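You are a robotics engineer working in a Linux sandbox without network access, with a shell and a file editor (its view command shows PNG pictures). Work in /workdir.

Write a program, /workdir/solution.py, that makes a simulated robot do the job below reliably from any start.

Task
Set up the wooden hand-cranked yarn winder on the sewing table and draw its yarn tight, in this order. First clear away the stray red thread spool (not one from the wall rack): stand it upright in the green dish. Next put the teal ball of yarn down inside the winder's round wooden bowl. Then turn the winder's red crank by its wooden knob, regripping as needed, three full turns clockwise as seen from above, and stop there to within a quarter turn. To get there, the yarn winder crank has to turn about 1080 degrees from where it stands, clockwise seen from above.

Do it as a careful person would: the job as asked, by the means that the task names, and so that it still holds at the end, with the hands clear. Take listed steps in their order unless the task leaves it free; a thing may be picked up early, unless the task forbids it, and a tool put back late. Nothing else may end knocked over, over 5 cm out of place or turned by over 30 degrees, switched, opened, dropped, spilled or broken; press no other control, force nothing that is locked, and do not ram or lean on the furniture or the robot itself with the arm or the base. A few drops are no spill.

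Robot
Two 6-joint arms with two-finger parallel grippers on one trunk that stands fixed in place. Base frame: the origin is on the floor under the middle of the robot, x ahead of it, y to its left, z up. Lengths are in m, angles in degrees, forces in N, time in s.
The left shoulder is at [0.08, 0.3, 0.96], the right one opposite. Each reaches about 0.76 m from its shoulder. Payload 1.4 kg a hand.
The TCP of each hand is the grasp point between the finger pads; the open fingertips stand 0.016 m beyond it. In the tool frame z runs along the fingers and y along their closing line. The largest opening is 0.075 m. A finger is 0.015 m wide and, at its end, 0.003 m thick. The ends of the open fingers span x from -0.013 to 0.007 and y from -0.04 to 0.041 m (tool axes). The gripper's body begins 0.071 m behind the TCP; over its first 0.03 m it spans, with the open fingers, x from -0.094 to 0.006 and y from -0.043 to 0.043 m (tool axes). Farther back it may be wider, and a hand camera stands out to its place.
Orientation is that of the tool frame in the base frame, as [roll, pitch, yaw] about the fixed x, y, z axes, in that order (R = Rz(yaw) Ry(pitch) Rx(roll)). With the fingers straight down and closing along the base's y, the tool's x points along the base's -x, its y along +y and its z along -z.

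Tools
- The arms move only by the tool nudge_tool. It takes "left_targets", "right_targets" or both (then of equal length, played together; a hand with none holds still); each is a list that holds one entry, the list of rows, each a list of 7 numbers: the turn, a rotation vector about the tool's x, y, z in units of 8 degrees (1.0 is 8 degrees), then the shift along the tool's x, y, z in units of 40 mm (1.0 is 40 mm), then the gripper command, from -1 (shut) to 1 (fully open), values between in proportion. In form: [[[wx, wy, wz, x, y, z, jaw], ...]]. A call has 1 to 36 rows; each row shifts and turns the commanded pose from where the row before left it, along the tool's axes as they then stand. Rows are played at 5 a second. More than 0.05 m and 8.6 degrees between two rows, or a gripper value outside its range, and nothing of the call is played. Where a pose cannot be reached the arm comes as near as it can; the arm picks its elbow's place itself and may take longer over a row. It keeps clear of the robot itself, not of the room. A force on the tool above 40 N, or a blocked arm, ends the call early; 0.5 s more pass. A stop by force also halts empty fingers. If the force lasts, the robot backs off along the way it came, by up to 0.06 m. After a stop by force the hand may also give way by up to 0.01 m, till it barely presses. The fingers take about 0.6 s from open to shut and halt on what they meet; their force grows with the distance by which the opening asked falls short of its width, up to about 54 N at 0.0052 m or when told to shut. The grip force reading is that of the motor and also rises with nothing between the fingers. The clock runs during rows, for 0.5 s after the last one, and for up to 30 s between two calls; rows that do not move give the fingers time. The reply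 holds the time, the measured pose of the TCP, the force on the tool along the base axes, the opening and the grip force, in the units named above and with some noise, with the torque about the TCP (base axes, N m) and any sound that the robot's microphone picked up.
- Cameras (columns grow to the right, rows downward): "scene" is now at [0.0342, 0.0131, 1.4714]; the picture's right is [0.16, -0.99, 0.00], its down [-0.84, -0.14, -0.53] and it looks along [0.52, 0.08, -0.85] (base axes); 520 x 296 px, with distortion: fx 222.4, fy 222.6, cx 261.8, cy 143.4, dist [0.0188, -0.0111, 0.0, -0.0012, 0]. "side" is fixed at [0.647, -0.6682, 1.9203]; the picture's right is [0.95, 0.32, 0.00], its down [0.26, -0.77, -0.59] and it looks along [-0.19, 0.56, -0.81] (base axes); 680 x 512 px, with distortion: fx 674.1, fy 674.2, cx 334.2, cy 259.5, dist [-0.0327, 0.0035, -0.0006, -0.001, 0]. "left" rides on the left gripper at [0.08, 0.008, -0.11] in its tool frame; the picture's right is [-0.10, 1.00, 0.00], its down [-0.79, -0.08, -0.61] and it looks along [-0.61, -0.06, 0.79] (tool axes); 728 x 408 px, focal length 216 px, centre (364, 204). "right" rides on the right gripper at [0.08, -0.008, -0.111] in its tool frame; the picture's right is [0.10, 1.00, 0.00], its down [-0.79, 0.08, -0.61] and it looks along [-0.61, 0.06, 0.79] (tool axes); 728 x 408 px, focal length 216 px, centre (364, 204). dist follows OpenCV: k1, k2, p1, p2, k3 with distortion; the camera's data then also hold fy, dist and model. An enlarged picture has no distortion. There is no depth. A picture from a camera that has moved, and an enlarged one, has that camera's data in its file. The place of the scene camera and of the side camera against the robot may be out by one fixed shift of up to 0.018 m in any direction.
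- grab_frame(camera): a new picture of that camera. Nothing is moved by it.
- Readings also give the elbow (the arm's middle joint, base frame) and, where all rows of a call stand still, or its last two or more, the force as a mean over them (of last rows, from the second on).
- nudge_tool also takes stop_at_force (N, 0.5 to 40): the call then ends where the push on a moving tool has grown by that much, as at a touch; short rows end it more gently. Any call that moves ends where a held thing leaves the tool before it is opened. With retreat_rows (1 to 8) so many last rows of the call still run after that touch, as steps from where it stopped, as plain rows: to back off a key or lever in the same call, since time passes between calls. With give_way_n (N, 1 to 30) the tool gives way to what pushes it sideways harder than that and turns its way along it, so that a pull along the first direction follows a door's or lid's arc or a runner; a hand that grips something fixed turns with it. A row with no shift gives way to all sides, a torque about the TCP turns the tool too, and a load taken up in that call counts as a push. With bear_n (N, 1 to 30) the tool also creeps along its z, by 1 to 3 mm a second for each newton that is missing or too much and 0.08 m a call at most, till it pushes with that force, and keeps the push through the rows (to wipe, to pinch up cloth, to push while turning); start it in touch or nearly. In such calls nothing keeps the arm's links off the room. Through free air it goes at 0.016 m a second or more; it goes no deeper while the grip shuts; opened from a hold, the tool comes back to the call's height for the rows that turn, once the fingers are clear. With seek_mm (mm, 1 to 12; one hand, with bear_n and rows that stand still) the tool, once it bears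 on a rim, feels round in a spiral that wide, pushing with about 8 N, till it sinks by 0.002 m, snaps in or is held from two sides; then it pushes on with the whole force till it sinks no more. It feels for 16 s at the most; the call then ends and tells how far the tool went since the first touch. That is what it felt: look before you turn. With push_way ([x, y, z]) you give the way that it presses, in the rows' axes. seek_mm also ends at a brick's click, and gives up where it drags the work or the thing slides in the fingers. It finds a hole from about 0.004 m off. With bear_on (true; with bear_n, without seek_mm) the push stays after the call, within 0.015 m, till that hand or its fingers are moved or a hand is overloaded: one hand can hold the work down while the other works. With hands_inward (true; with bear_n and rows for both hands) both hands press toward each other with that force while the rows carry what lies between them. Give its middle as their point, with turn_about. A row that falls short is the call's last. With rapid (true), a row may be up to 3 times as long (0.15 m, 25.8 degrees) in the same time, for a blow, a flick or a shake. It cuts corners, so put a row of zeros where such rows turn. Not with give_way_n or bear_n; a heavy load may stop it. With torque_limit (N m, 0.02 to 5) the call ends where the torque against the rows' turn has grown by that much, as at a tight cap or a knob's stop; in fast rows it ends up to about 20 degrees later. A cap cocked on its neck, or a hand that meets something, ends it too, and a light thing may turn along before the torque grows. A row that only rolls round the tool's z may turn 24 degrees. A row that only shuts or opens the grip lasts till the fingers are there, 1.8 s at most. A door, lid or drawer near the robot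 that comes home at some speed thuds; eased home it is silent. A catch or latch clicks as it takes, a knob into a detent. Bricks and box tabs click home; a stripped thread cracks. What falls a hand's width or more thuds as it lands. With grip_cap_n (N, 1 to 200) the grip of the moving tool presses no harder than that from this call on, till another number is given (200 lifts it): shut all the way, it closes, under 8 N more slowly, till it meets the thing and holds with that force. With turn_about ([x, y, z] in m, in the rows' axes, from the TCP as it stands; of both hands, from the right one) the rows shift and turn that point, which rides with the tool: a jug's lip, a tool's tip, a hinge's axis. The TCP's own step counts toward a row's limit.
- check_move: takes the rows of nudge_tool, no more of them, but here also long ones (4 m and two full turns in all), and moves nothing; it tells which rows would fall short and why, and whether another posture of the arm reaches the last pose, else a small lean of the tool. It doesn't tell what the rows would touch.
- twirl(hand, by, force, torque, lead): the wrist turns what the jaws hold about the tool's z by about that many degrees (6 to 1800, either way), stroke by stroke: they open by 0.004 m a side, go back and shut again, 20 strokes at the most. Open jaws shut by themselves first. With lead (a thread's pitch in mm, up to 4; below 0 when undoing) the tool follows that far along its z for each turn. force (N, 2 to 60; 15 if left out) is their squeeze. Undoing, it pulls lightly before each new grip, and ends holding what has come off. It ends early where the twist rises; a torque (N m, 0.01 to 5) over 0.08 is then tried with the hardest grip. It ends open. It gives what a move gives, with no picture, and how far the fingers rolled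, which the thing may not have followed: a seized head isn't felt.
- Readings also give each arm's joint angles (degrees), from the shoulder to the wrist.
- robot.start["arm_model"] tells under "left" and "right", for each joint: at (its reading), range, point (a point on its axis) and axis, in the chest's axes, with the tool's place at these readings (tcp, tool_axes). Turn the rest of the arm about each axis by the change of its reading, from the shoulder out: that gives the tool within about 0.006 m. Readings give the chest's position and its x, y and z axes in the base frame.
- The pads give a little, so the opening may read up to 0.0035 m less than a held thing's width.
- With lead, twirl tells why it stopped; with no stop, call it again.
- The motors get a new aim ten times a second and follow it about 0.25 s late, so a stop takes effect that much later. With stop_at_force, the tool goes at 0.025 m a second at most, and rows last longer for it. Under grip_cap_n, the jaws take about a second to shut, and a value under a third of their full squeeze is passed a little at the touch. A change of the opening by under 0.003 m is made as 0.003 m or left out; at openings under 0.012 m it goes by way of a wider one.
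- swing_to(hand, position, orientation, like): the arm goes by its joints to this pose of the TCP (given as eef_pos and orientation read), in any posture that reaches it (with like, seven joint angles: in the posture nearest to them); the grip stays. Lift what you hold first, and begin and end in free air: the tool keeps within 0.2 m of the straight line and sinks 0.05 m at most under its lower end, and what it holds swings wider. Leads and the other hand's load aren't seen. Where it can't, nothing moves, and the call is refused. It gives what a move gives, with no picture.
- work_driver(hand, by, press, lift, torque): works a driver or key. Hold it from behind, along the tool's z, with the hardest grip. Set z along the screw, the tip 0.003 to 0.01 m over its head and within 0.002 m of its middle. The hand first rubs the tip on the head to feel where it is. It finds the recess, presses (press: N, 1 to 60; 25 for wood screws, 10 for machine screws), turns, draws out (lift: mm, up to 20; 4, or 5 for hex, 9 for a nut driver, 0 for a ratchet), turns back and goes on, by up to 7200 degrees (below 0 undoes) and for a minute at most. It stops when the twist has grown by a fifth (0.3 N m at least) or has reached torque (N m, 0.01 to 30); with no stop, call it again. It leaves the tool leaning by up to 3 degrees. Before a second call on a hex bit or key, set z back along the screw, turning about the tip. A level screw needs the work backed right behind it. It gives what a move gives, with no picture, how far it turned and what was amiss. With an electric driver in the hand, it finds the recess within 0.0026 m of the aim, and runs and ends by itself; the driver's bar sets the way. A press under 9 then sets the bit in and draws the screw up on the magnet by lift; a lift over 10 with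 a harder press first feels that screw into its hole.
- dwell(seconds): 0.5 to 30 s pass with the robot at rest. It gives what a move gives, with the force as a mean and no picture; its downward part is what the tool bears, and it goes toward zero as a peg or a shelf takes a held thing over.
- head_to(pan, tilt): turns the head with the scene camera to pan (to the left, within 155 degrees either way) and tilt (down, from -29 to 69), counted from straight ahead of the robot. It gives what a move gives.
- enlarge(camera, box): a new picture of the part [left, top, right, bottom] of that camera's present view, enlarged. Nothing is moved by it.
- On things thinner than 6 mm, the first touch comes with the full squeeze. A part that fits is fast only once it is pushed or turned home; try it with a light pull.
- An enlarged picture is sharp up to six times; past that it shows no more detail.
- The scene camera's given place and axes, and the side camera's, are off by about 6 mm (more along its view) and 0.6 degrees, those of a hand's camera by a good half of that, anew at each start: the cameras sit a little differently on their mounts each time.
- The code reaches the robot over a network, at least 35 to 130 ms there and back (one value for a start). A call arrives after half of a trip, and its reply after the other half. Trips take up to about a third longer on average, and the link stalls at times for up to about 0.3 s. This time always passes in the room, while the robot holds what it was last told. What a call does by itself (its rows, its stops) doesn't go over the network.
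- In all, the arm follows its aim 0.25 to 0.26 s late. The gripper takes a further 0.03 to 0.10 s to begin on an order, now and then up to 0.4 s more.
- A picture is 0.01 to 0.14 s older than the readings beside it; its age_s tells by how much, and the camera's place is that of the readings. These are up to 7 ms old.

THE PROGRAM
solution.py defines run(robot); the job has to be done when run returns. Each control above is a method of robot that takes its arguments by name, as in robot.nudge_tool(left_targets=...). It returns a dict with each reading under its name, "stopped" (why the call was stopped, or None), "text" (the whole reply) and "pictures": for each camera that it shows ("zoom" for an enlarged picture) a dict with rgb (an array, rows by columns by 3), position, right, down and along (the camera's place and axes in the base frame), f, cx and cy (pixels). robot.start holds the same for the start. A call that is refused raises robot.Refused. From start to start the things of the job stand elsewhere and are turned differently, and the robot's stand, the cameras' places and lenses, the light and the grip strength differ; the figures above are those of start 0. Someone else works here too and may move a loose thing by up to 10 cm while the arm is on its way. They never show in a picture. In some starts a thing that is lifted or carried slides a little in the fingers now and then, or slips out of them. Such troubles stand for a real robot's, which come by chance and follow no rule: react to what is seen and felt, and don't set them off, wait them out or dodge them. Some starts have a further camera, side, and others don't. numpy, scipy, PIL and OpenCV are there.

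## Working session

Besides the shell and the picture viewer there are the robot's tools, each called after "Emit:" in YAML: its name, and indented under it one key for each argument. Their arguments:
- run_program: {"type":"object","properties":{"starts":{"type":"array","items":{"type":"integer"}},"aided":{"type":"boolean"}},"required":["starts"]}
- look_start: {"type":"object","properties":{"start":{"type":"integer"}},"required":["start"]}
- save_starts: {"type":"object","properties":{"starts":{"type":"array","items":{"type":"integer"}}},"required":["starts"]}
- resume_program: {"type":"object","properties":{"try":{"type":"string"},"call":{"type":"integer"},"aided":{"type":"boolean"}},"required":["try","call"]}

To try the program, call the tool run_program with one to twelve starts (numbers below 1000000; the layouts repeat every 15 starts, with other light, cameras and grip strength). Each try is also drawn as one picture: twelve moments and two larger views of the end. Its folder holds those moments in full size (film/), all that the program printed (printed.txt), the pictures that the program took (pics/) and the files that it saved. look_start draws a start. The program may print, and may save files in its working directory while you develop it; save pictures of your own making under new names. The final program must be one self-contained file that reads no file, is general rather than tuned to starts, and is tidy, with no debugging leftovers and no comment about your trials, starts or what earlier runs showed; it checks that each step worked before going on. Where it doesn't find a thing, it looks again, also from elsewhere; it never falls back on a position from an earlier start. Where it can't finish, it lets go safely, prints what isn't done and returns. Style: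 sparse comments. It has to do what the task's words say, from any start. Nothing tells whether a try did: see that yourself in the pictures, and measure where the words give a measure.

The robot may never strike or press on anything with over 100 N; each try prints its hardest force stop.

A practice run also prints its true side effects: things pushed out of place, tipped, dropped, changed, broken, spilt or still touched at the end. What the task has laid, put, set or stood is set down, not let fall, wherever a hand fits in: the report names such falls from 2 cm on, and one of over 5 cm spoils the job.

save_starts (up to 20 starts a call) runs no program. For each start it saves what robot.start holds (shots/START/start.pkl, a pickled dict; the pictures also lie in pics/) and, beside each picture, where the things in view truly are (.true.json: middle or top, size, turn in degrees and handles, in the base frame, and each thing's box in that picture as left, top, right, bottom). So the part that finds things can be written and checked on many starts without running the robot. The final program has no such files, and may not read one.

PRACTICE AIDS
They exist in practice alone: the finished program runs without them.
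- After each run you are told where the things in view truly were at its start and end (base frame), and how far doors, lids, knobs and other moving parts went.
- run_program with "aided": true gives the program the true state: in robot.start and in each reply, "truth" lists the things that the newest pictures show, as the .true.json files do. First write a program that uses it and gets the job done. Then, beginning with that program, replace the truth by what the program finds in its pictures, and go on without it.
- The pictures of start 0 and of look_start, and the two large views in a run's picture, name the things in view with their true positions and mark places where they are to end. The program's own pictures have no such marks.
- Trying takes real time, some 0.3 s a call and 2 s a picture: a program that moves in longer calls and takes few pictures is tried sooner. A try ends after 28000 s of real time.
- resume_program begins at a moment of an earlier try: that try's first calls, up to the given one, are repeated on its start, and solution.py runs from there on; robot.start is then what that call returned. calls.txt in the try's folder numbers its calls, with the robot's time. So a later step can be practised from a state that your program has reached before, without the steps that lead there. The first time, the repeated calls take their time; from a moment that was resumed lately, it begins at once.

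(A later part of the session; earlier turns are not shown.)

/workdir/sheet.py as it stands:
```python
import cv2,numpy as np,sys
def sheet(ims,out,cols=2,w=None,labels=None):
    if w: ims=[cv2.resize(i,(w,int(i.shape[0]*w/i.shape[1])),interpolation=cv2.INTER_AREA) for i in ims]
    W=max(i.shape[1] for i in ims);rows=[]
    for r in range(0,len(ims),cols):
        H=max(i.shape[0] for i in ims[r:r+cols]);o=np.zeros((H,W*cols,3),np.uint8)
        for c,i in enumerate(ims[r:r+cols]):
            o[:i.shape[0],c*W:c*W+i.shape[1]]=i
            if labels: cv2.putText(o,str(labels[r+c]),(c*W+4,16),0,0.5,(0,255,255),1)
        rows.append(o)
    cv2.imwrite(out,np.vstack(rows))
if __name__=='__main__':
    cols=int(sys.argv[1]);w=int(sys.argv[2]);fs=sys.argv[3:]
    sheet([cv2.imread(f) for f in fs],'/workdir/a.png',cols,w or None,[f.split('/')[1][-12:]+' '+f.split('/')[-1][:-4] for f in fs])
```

```bash
cd /workdir && grep -n "ball s\|Trouble\|PLAN" runs/011_start27/out.txt | sed -n 1,48p | cut -c1-150; for s in 20 21 22 24 25 27; do grep -A14 -m1 DROPPED runs/011_start$s/out.txt | grep "spool s" | sort -k3 -r | head -2 | cut -c1-150; done
```

```text
7:  fit#6 ball s=0.86 c=[0.4386 0.0049 0.8085] d=[-0.2  0.2 -0. ] ax=[0. 0. 1.] [([0.433, 0.016, 0.809], 0)]
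10:PLAN left Pose(point=array([0.6837, 0.027 , 0.844 ]), azimuth=np.float64(-8.64522737852796), tilt=55)
32:Trouble: DROPPED at 0.38
39:  fit#17 ball s=0.86 c=[0.4386 0.0049 0.8085] d=[ 0.1 -0.  -0. ] ax=[0. 0. 1.] [([0.433, 0.016, 0.809], 0)]
47:PLAN left Pose(point=array([0.5383, 0.0805, 0.8005]), azimuth=np.float64(-22.11160952648447), tilt=40)
84:  fit#32 ball s=0.86 c=[0.4386 0.005  0.8085] d=[ 0.1  0.  -0. ] ax=[0. 0. 1.] [([0.433, 0.016, 0.809], 0)]
86:PLAN left Pose(point=array([0.4386, 0.005 , 0.8135]), azimuth=np.float64(-22.94034611008844), tilt=45)
88:  fit#34 ball s=1.00 c=[0.4361 0.0203 0.8044] d=[-2.4 15.3 -4.1] ax=[-0.  0.  1.] [([0.433, 0.016, 0.809], 0)]
92:  fit#35 ball s=0.09 c=[0.4321 0.0191 0.7978] d=[-4.1 -1.1 -6.5] ax=[-0. -0.  1.] [([0.34, -0.011, 0.809], 0)]
93:Trouble: the ball is not where it was
99:  fit#39 ball s=0.00 c=[0.4385 0.005  0.8085] d=[ 0. -0.  0.] ax=[-0.  0.  1.] [([0.34, -0.011, 0.809], 0)]
100:  fit#40 ball s=0.89 c=[ 0.346  -0.0211  0.8085] d=[-0.3 -0.4 -0. ] ax=[0. 0. 1.] [([0.34, -0.011, 0.809], 0)]
102:PLAN left Pose(point=array([ 0.346 , -0.0211,  0.8135]), azimuth=np.float64(-48.31495108866858), tilt=45)
104:  fit#42 ball s=1.00 c=[ 0.343  -0.0078  0.8044] d=[-3.  13.3 -4.1] ax=[0.01 0.01 1.  ] [([0.34, -0.011, 0.809], 0)]
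108:  fit#43 ball s=1.00 c=[ 0.3439 -0.0079  0.8052] d=[ 0.9 -0.1  0.8] ax=[0.   0.02 1.  ] [([0.34, -0.011, 0.809], 0)]
111:  fit#44 ball s=0.98 c=[ 0.3437 -0.0084  0.8057] d=[-0.2 -0.5  0.4] ax=[0.01 0.01 1.  ] [([0.34, -0.011, 0.809], 0)]
114:  fit#45 ball s=1.00 c=[ 0.3442 -0.0093  0.8061] d=[ 0.5 -0.9  0.5] ax=[0.02 0.02 1.  ] [([0.34, -0.011, 0.809], 0)]
118:  fit#46 ball s=1.00 c=[ 0.3436 -0.0073  0.8417] d=[ 0.5 -0.4  1.2] ax=[0.03 0.   1.  ] [([0.339, -0.009, 0.843], 1)]
122:Trouble: DROPPED at 0.68
128:  fit#50 ball s=0.62 c=[0.5938 0.007  0.8085] d=[ 3.5 -2.7  0. ] ax=[-0. -0.  1.] [([0.585, 0.022, 0.812], 90)]
130:PLAN left Pose(point=array([0.5938, 0.007 , 0.8135]), azimuth=np.float64(1.2288073792659482), tilt=45)
132:  fit#52 ball s=0.59 c=[0.6059 0.0276 0.7958] d=[ 12.   20.6 -12.7] ax=[-0. -0.  1.] [([0.585, 0.022, 0.812], 90)]
134:  fit#53 ball s=0.62 c=[0.6023 0.0242 0.8041] d=[-3.6 -3.4  8.3] ax=[ 0.   -0.01  1.  ] [([0.585, 0.022, 0.812], 90)]
137:  fit#54 ball s=0.77 c=[0.6004 0.0236 0.8067] d=[-1.9 -0.6  2.6] ax=[-0.01 -0.    1.  ] [([0.585, 0.022, 0.812], 90)]
140:  fit#55 ball s=0.69 c=[0.5974 0.022  0.8078] d=[-3.  -1.7  1.1] ax=[ 0.   -0.02  1.  ] [([0.585, 0.022, 0.812], 90)]
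147:  fit#56 ball s=0.80 c=[0.5874 0.0224 0.8481] d=[-10.4   0.8   1.9] ax=[ 0.01 -0.02  1.  ] [([0.585, 0.023, 0.847], 91)]
151:  fit#58 ball s=0.77 c=[0.6545 0.1468 0.8897] d=[ 0.9 -0.4 -0.1] ax=[-0.06  0.01  1.  ] [([0.65, 0.146, 0.891], 88)]
156:  fit#60 ball s=0.75 c=[0.6831 0.158  0.8539] d=[-1.2  0.1 -1.4] ax=[-0.09  0.02  1.  ] [([0.68, 0.157, 0.857], 87)]
167:  fit#65 ball s=0.41 c=[0.692  0.1441 0.8265] d=[ 8.9  3.3 -0. ] ax=[-0. -0.  1.] [([0.687, 0.156, 0.829], 90)]
168:  fit#66 ball s=0.44 c=[0.6956 0.1387 0.8265] d=[10.3 -4.7  0. ] ax=[-0. -0.  1.] [([0.687, 0.156, 0.829], 90)]
169:  fit#67 ball s=0.20 c=[0.3969 0.1088 0.8125] d=[11.3 19.9  0. ] ax=[-0.  0.  1.] [([0.687, 0.156, 0.829], 90)]
170:  fit#68 ball s=0.23 c=[0.3862 0.1533 0.8125] d=[  5.9 -20.9   0. ] ax=[-0. -0.  1.] [([0.687, 0.156, 0.829], 90)]
171:  fit#71 ball s=0.39 c=[0.7005 0.1441 0.8265] d=[17.5  3.4 -0. ] ax=[-0. -0.  1.] [([0.687, 0.156, 0.829], 90)]
172:  fit#72 ball s=0.45 c=[0.701  0.1443 0.8265] d=[ 8.   4.7 -0. ] ax=[-0. -0.  1.] [([0.687, 0.156, 0.829], 90)]
173:  fit#73 ball s=0.22 c=[0.4011 0.109  0.8125] d=[14.7 13.2  0. ] ax=[-0.  0.  1.] [([0.687, 0.156, 0.829], 90)]
174:  fit#74 ball s=0.23 c=[0.3923 0.1545 0.8125] d=[  0.1 -21.8   0. ] ax=[-0.  0.  1.] [([0.687, 0.156, 0.829], 90)]
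175:  fit#77 ball s=0.39 c=[0.6866 0.1462 0.8265] d=[3.4 5.4 0. ] ax=[-0. -0.  1.] [([0.687, 0.156, 0.829], 90)]
176:  fit#78 ball s=0.45 c=[0.6892 0.1392 0.8265] d=[ 8.9 -2.9  0. ] ax=[-0. -0.  1.] [([0.687, 0.156, 0.829], 90)]
177:  fit#79 ball s=0.20 c=[0.3936 0.1097 0.8125] d=[ 6.7 18.9  0. ] ax=[-0.  0.  1.] [([0.687, 0.156, 0.829], 90)]
178:  fit#80 ball s=0.22 c=[0.3664 0.1409 0.8125] d=[ -0.6 -29.5   0. ] ax=[ 0. -0.  1.] [([0.687, 0.156, 0.829], 90)]
179:  fit#81 ball s=0.00 c=[0.5757 0.2409 0.8085] d=[0. 0. 0.] ax=[ 0. -0.  1.] [([0.687, 0.156, 0.829], 90)]
181:  fit#83 ball s=0.45 c=[0.6824 0.1595 0.8265] d=[-0.8 18.7 -0. ] ax=[0. 0. 1.] [([0.687, 0.156, 0.829], 90)]
182:  fit#84 ball s=0.48 c=[0.6824 0.1595 0.8265] d=[ 5.8 -6.3 -0. ] ax=[0. 0. 1.] [([0.687, 0.156, 0.829], 90)]
183:  fit#85 ball s=0.19 c=[0.3715 0.1316 0.8125] d=[28.2 -0.2  0. ] ax=[0. 0. 1.] [([0.687, 0.156, 0.829], 90)]
184:  fit#86 ball s=0.20 c=[0.3975 0.1704 0.8085] d=[  4.1 -18.8   0. ] ax=[0. 0. 1.] [([0.687, 0.156, 0.829], 90)]
185:  fit#87 ball s=0.17 c=[0.388  0.1283 0.8125] d=[-25.4   6.8   0. ] ax=[-0. -0.  1.] [([0.687, 0.156, 0.829], 90)]
186:  fit#88 ball s=0.20 c=[0.3728 0.1306 0.8125] d=[-4. 20.  0.] ax=[-0.  0.  1.] [([0.687, 0.156, 0.829], 90)]
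189:  fit#90 ball s=0.25 c=[0.7017 0.1468 0.8265] d=[18.4  5.9  0. ] ax=[-0.  0.  1.] [([0.687, 0.156, 0.829], 90)]
  fit#20 spool s=1.00 c=[0.4372 0.0212 0.7955] d=[-1.1 -2.1  0. ] ax=[0.53 0.85 0.06] [([0.446, 0.007, 0.795], 90)]
  fit#20 spool s=1.00 c=[0.4371 0.0211 0.7955] d=[-1.1 -2.1  0. ] ax=[0.53 0.85 0.05] [([0.446, 0.007, 0.795], 90)]
  fit#18 spool s=1.00 c=[ 0.4658 -0.0008  0.7955] d=[-3.3 -2.5  0. ] ax=[0.76 0.64 0.08] [([0.45, -0.002, 0.795], 90)]
  fit#18 spool s=1.00 c=[ 0.4657 -0.0008  0.7955] d=[-3.3 -2.6  0. ] ax=[0.77 0.64 0.08] [([0.45, -0.002, 0.795], 90)]
  fit#19 spool s=0.97 c=[0.4583 0.121  0.7955] d=[-5.8 -1.1  0. ] ax=[0.99 0.08 0.08] [([0.45, 0.105, 0.795], 90)]
  fit#19 spool s=0.97 c=[0.4583 0.1209 0.7955] d=[-5.8 -1.1  0. ] ax=[0.99 0.08 0.08] [([0.45, 0.105, 0.795], 90)]
  fit#19 spool s=0.70 c=[0.5031 0.0187 0.7955] d=[-6.   2.4  0. ] ax=[0.27 0.96 0.1 ] [([0.516, 0.017, 0.795], 90)]
  fit#19 spool s=0.69 c=[0.5028 0.018  0.7955] d=[-6.2  1.7  0. ] ax=[0.3  0.95 0.07] [([0.516, 0.017, 0.795], 90)]
  fit#19 spool s=0.99 c=[0.5108 0.1031 0.7955] d=[-1.7 -4.5 -0. ] ax=[0.48 0.88 0.06] [([0.506, 0.088, 0.795], 90)]
  fit#19 spool s=0.99 c=[0.5107 0.1031 0.7955] d=[-1.7 -4.5 -0. ] ax=[0.48 0.88 0.06] [([0.506, 0.088, 0.795], 90)]
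  fit#18 spool s=0.96 c=[0.5384 0.0806 0.7955] d=[-5.2  2.7  0. ] ax=[-0.92  0.38 -0.04] [([0.533, 0.094, 0.795], 90)]
  fit#18 spool s=0.96 c=[0.5384 0.0806 0.7955] d=[-5.1  2.8  0. ] ax=[-0.92  0.38 -0.06] [([0.533, 0.094, 0.795], 90)]
```

```bash
cd /workdir && python3 show.py 4 470 011_start27 18-29 50 55 56 65 011_start24 19 011_start22 19 011_start21 18 011_start20 14; sed -n 47,82p runs/011_start27/out.txt | cut -c1-150; grep -B3 -m1 "out of reach" runs/011_start20/out.txt | cut -c1-700
```

```text
PLAN left Pose(point=array([0.5383, 0.0805, 0.8005]), azimuth=np.float64(-22.11160952648447), tilt=40)
40 t=52.2 l n=20 at=[0.475  0.1077 0.8887] off=[2.2 0.5 3.9] az=-22 ti=40 rot=0.5 gap=0.0743 F=[0.0, 1.4, 1.7] 
  fit#19 spool s=0.93 c=[0.5322 0.0969 0.7926] d=[-6.1 16.4 -2.9] ax=[ 0.94 -0.34 -0.01] [([0.533, 0.094, 0.795], 90)]
42 t=54.0 l n=5 at=[0.4939 0.1103 0.8354] off=[-3.3  0.2 -0.2] az=-22 ti=40 rot=0.5 gap=0.0743 F=[-2.9, 1.5, 1.5] 
43 t=54.8 l n=1 at=[0.5021 0.1096 0.8414] off=[-0.5 -0.8  1.7] az=-22 ti=40 rot=0.5 gap=0.0743 F=[-0.7, 0.0, -1.1] 
44 t=55.5 l n=1 at=[0.5021 0.1095 0.8413] off=[ 2.3 -2.   3.4] az=-22 ti=40 rot=0.5 gap=0.0743 F=[0.6, -1.2, 1.4] 
  fit#20 spool s=0.90 c=[0.5312 0.0985 0.7935] d=[-1.   1.6  0.9] ax=[ 0.94 -0.34 -0.02] [([0.533, 0.094, 0.795], 90)]
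46 t=56.6 l n=2 at=[0.5077 0.107  0.8175] off=[-3.2 -0.8 -0.5] az=-22 ti=40 rot=0.7 gap=0.0743 F=[-5.3, 1.9, 0.2] 
47 t=57.4 l n=1 at=[0.5172 0.1045 0.8248] off=[ 0.8 -2.   3. ] az=-22 ti=40 rot=0.6 gap=0.0743 F=[-2.9, 1.2, 1.4] 
48 t=58.1 l n=1 at=[0.5158 0.1051 0.8228] off=[ 3.4 -2.7  4.4] az=-22 ti=40 rot=0.5 gap=0.0743 F=[0.5, -1.5, 0.8] 
  fit#21 spool s=0.91 c=[0.5323 0.0979 0.7933] d=[ 1.1 -0.6 -0.3] ax=[ 0.94 -0.34 -0.02] [([0.533, 0.094, 0.795], 90)]
50 t=59.4 l n=3 at=[0.5259 0.1003 0.7965] off=[-3.1 -0.3  2.6] az=-22 ti=40 rot=0.3 gap=0.0743 F=[-4.3, 1.3, 1.0] 
51 t=60.2 l n=1 at=[0.5359 0.0962 0.8009] off=[ 0.5 -2.   5.2] az=-22 ti=40 rot=0.7 gap=0.0743 F=[-5.2, 2.1, 0.9] 
52 t=61.0 l n=1 at=[0.5345 0.097  0.7991] off=[ 2.7 -2.9  6. ] az=-22 ti=40 rot=0.7 gap=0.0743 F=[1.5, -0.1, 2.3] 
  fit#22 spool s=0.89 c=[0.5323 0.0974 0.7933] d=[-0.  -0.5  0. ] ax=[ 0.94 -0.33 -0.03] [([0.533, 0.094, 0.795], 90)]
54 t=64.8 l n=4 at=[0.5338 0.097  0.7981] off=[ 2.  -2.9  5. ] az=-22 ti=40 rot=0.5 gap=0.0315 F=[-2.6, 1.6, 0.8] 
55 t=66.2 l n=4 at=[0.5338 0.097  0.798 ] off=[ 2.  -2.9  4.9] az=-22 ti=40 rot=0.5 gap=0.0315 F=[-2.7, 0.9, 1.3] 
56 t=67.6 l n=4 at=[0.5284 0.0997 0.8287] off=[-3.4 -0.2 -9.4] az=-22 ti=40 rot=1.1 gap=0.0315 F=[-0.2, -0.4, -2.6] 
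  fit#23 spool s=0.71 c=[0.5204 0.1029 0.8256] d=[-5.6  2.7  2.6] ax=[ 0.93 -0.36 -0.05] [([0.528, 0.096, 0.825], 88)]
58 t=74.9 l n=32 at=[0.384  0.107  0.8743] off=[ 0.1  0.1 -2.7] az=62 ti=-35 rot=1.1 gap=0.0313 F=[3.2, -1.8, 0.8] 
  fit#24 dish s=0.52 c=[0.386  0.1401 0.7847] d=[-7.2 15.6  0.7] ax=[0.1  0.02 0.99] [([0.388, 0.137, 0.795], 0)]
  fit#25 spool s=0.76 c=[0.3813 0.1031 0.8674] d=[ -0.2   0.9 -14.2] ax=[ 0.08  0.24 -0.97] [([0.379, 0.1, 0.868], 14)]
61 t=76.5 l n=4 at=[0.3967 0.1451 0.8604] off=[ 0.1 -0.8  2.6] az=62 ti=-35 rot=0.4 gap=0.0313 F=[-4.9, -0.8, 0.9] 
62 t=77.2 l n=1 at=[0.3964 0.146  0.8561] off=[-0.2 -0.9  3.5] az=62 ti=-35 rot=0.3 gap=0.0313 F=[-2.9, -1.0, 1.0] 
  fit#26 dish s=0.81 c=[0.387  0.1402 0.7829] d=[ 1.   0.  -1.8] ax=[0.02 0.01 1.  ] [([0.388, 0.137, 0.795], 0)]
  fit#27 spool s=0.78 c=[0.3945 0.1418 0.8525] d=[ 0.7 -0.1  3.2] ax=[ 0.08  0.22 -0.97] [([0.392, 0.139, 0.85], 14)]
65 t=78.9 l n=4 at=[0.3924 0.145  0.8226] off=[ 2.1 -0.7  5.6] az=62 ti=-35 rot=0.6 gap=0.0313 F=[-2.9, -0.4, 1.6] 
66 t=79.7 l n=1 at=[0.3896 0.145  0.8198] off=[ 1.6 -0.5  4.8] az=62 ti=-35 rot=0.5 gap=0.0313 F=[2.7, 0.9, 0.1] 
  fit#28 dish s=0.78 c=[0.3879 0.1381 0.7823] d=[ 1.  -2.  -0.7] ax=[0.03 0.   1.  ] [([0.388, 0.137, 0.795], 0)]
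68 t=80.5 l n=1 at=[0.39   0.1456 0.8171] off=[2.  0.1 6.1] az=62 ti=-35 rot=0.6 gap=0.0313 F=[-0.6, -0.3, 2.2] 
69 t=81.3 l n=1 at=[0.39   0.145  0.8169] off=[ 2.  -0.5  9.9] az=62 ti=-35 rot=0.7 gap=0.0313 F=[1.0, 0.7, 3.7] 
70 t=82.9 l n=4 at=[0.3915 0.1447 0.817 ] off=[ 3.5 -0.8 10. ] az=62 ti=-35 rot=1.1 gap=0.0553 F=[0.5, -0.4, 4.2] 
71 t=85.1 l n=8 at=[0.4084 0.1862 0.8715] off=[-2.3 -2.5 -5.1] az=62 ti=-35 rot=1.4 gap=0.0553 F=[-0.3, -1.3, -1.7] 
72 t=90.0 l n=21 at=[0.3128 0.4797 0.9578] off=[ 2.8 -0.5 -2.1] az=0 ti=10 rot=0.7 gap=0.075 F=[3.1, 2.0, 0.7] 
  fit#30 crank s=1.00 c=[ 0.6837 -0.0675  0.82  ] d=[ 0.1 -0.2 -0. ] ax=[ 0. -0.  1.] [([0.675, -0.055, 0.82], 90.0)]
  crank 180
  fit#20 spool s=1.00 c=[0.4371 0.0211 0.7955] d=[-1.1 -2.1  0. ] ax=[0.53 0.85 0.05] [([0.446, 0.007, 0.795], 90)]
  fit#20 spool s=1.00 c=[0.4372 0.0212 0.7955] d=[-1.1 -2.1  0. ] ax=[0.53 0.85 0.06] [([0.446, 0.007, 0.795], 90)]
PLAN left Pose(point=array([0.4371, 0.0211, 0.8005]), azimuth=np.float64(57.80022591671427), tilt=-25)
40 t=49.4 l n=21 at=[0.4538 0.2937 0.9279] off=[0. 0. 0.] az=32 ti=-9 rot=0.0 gap=0.0751 F=[-7.0, 0.3, -1.4] ['left hand out of reach, approached as far as the arm can: row 13 (row 13: joint 4 at its end (1 is at the shoulder); short by 0.028 m and 4.0 degrees)']
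```

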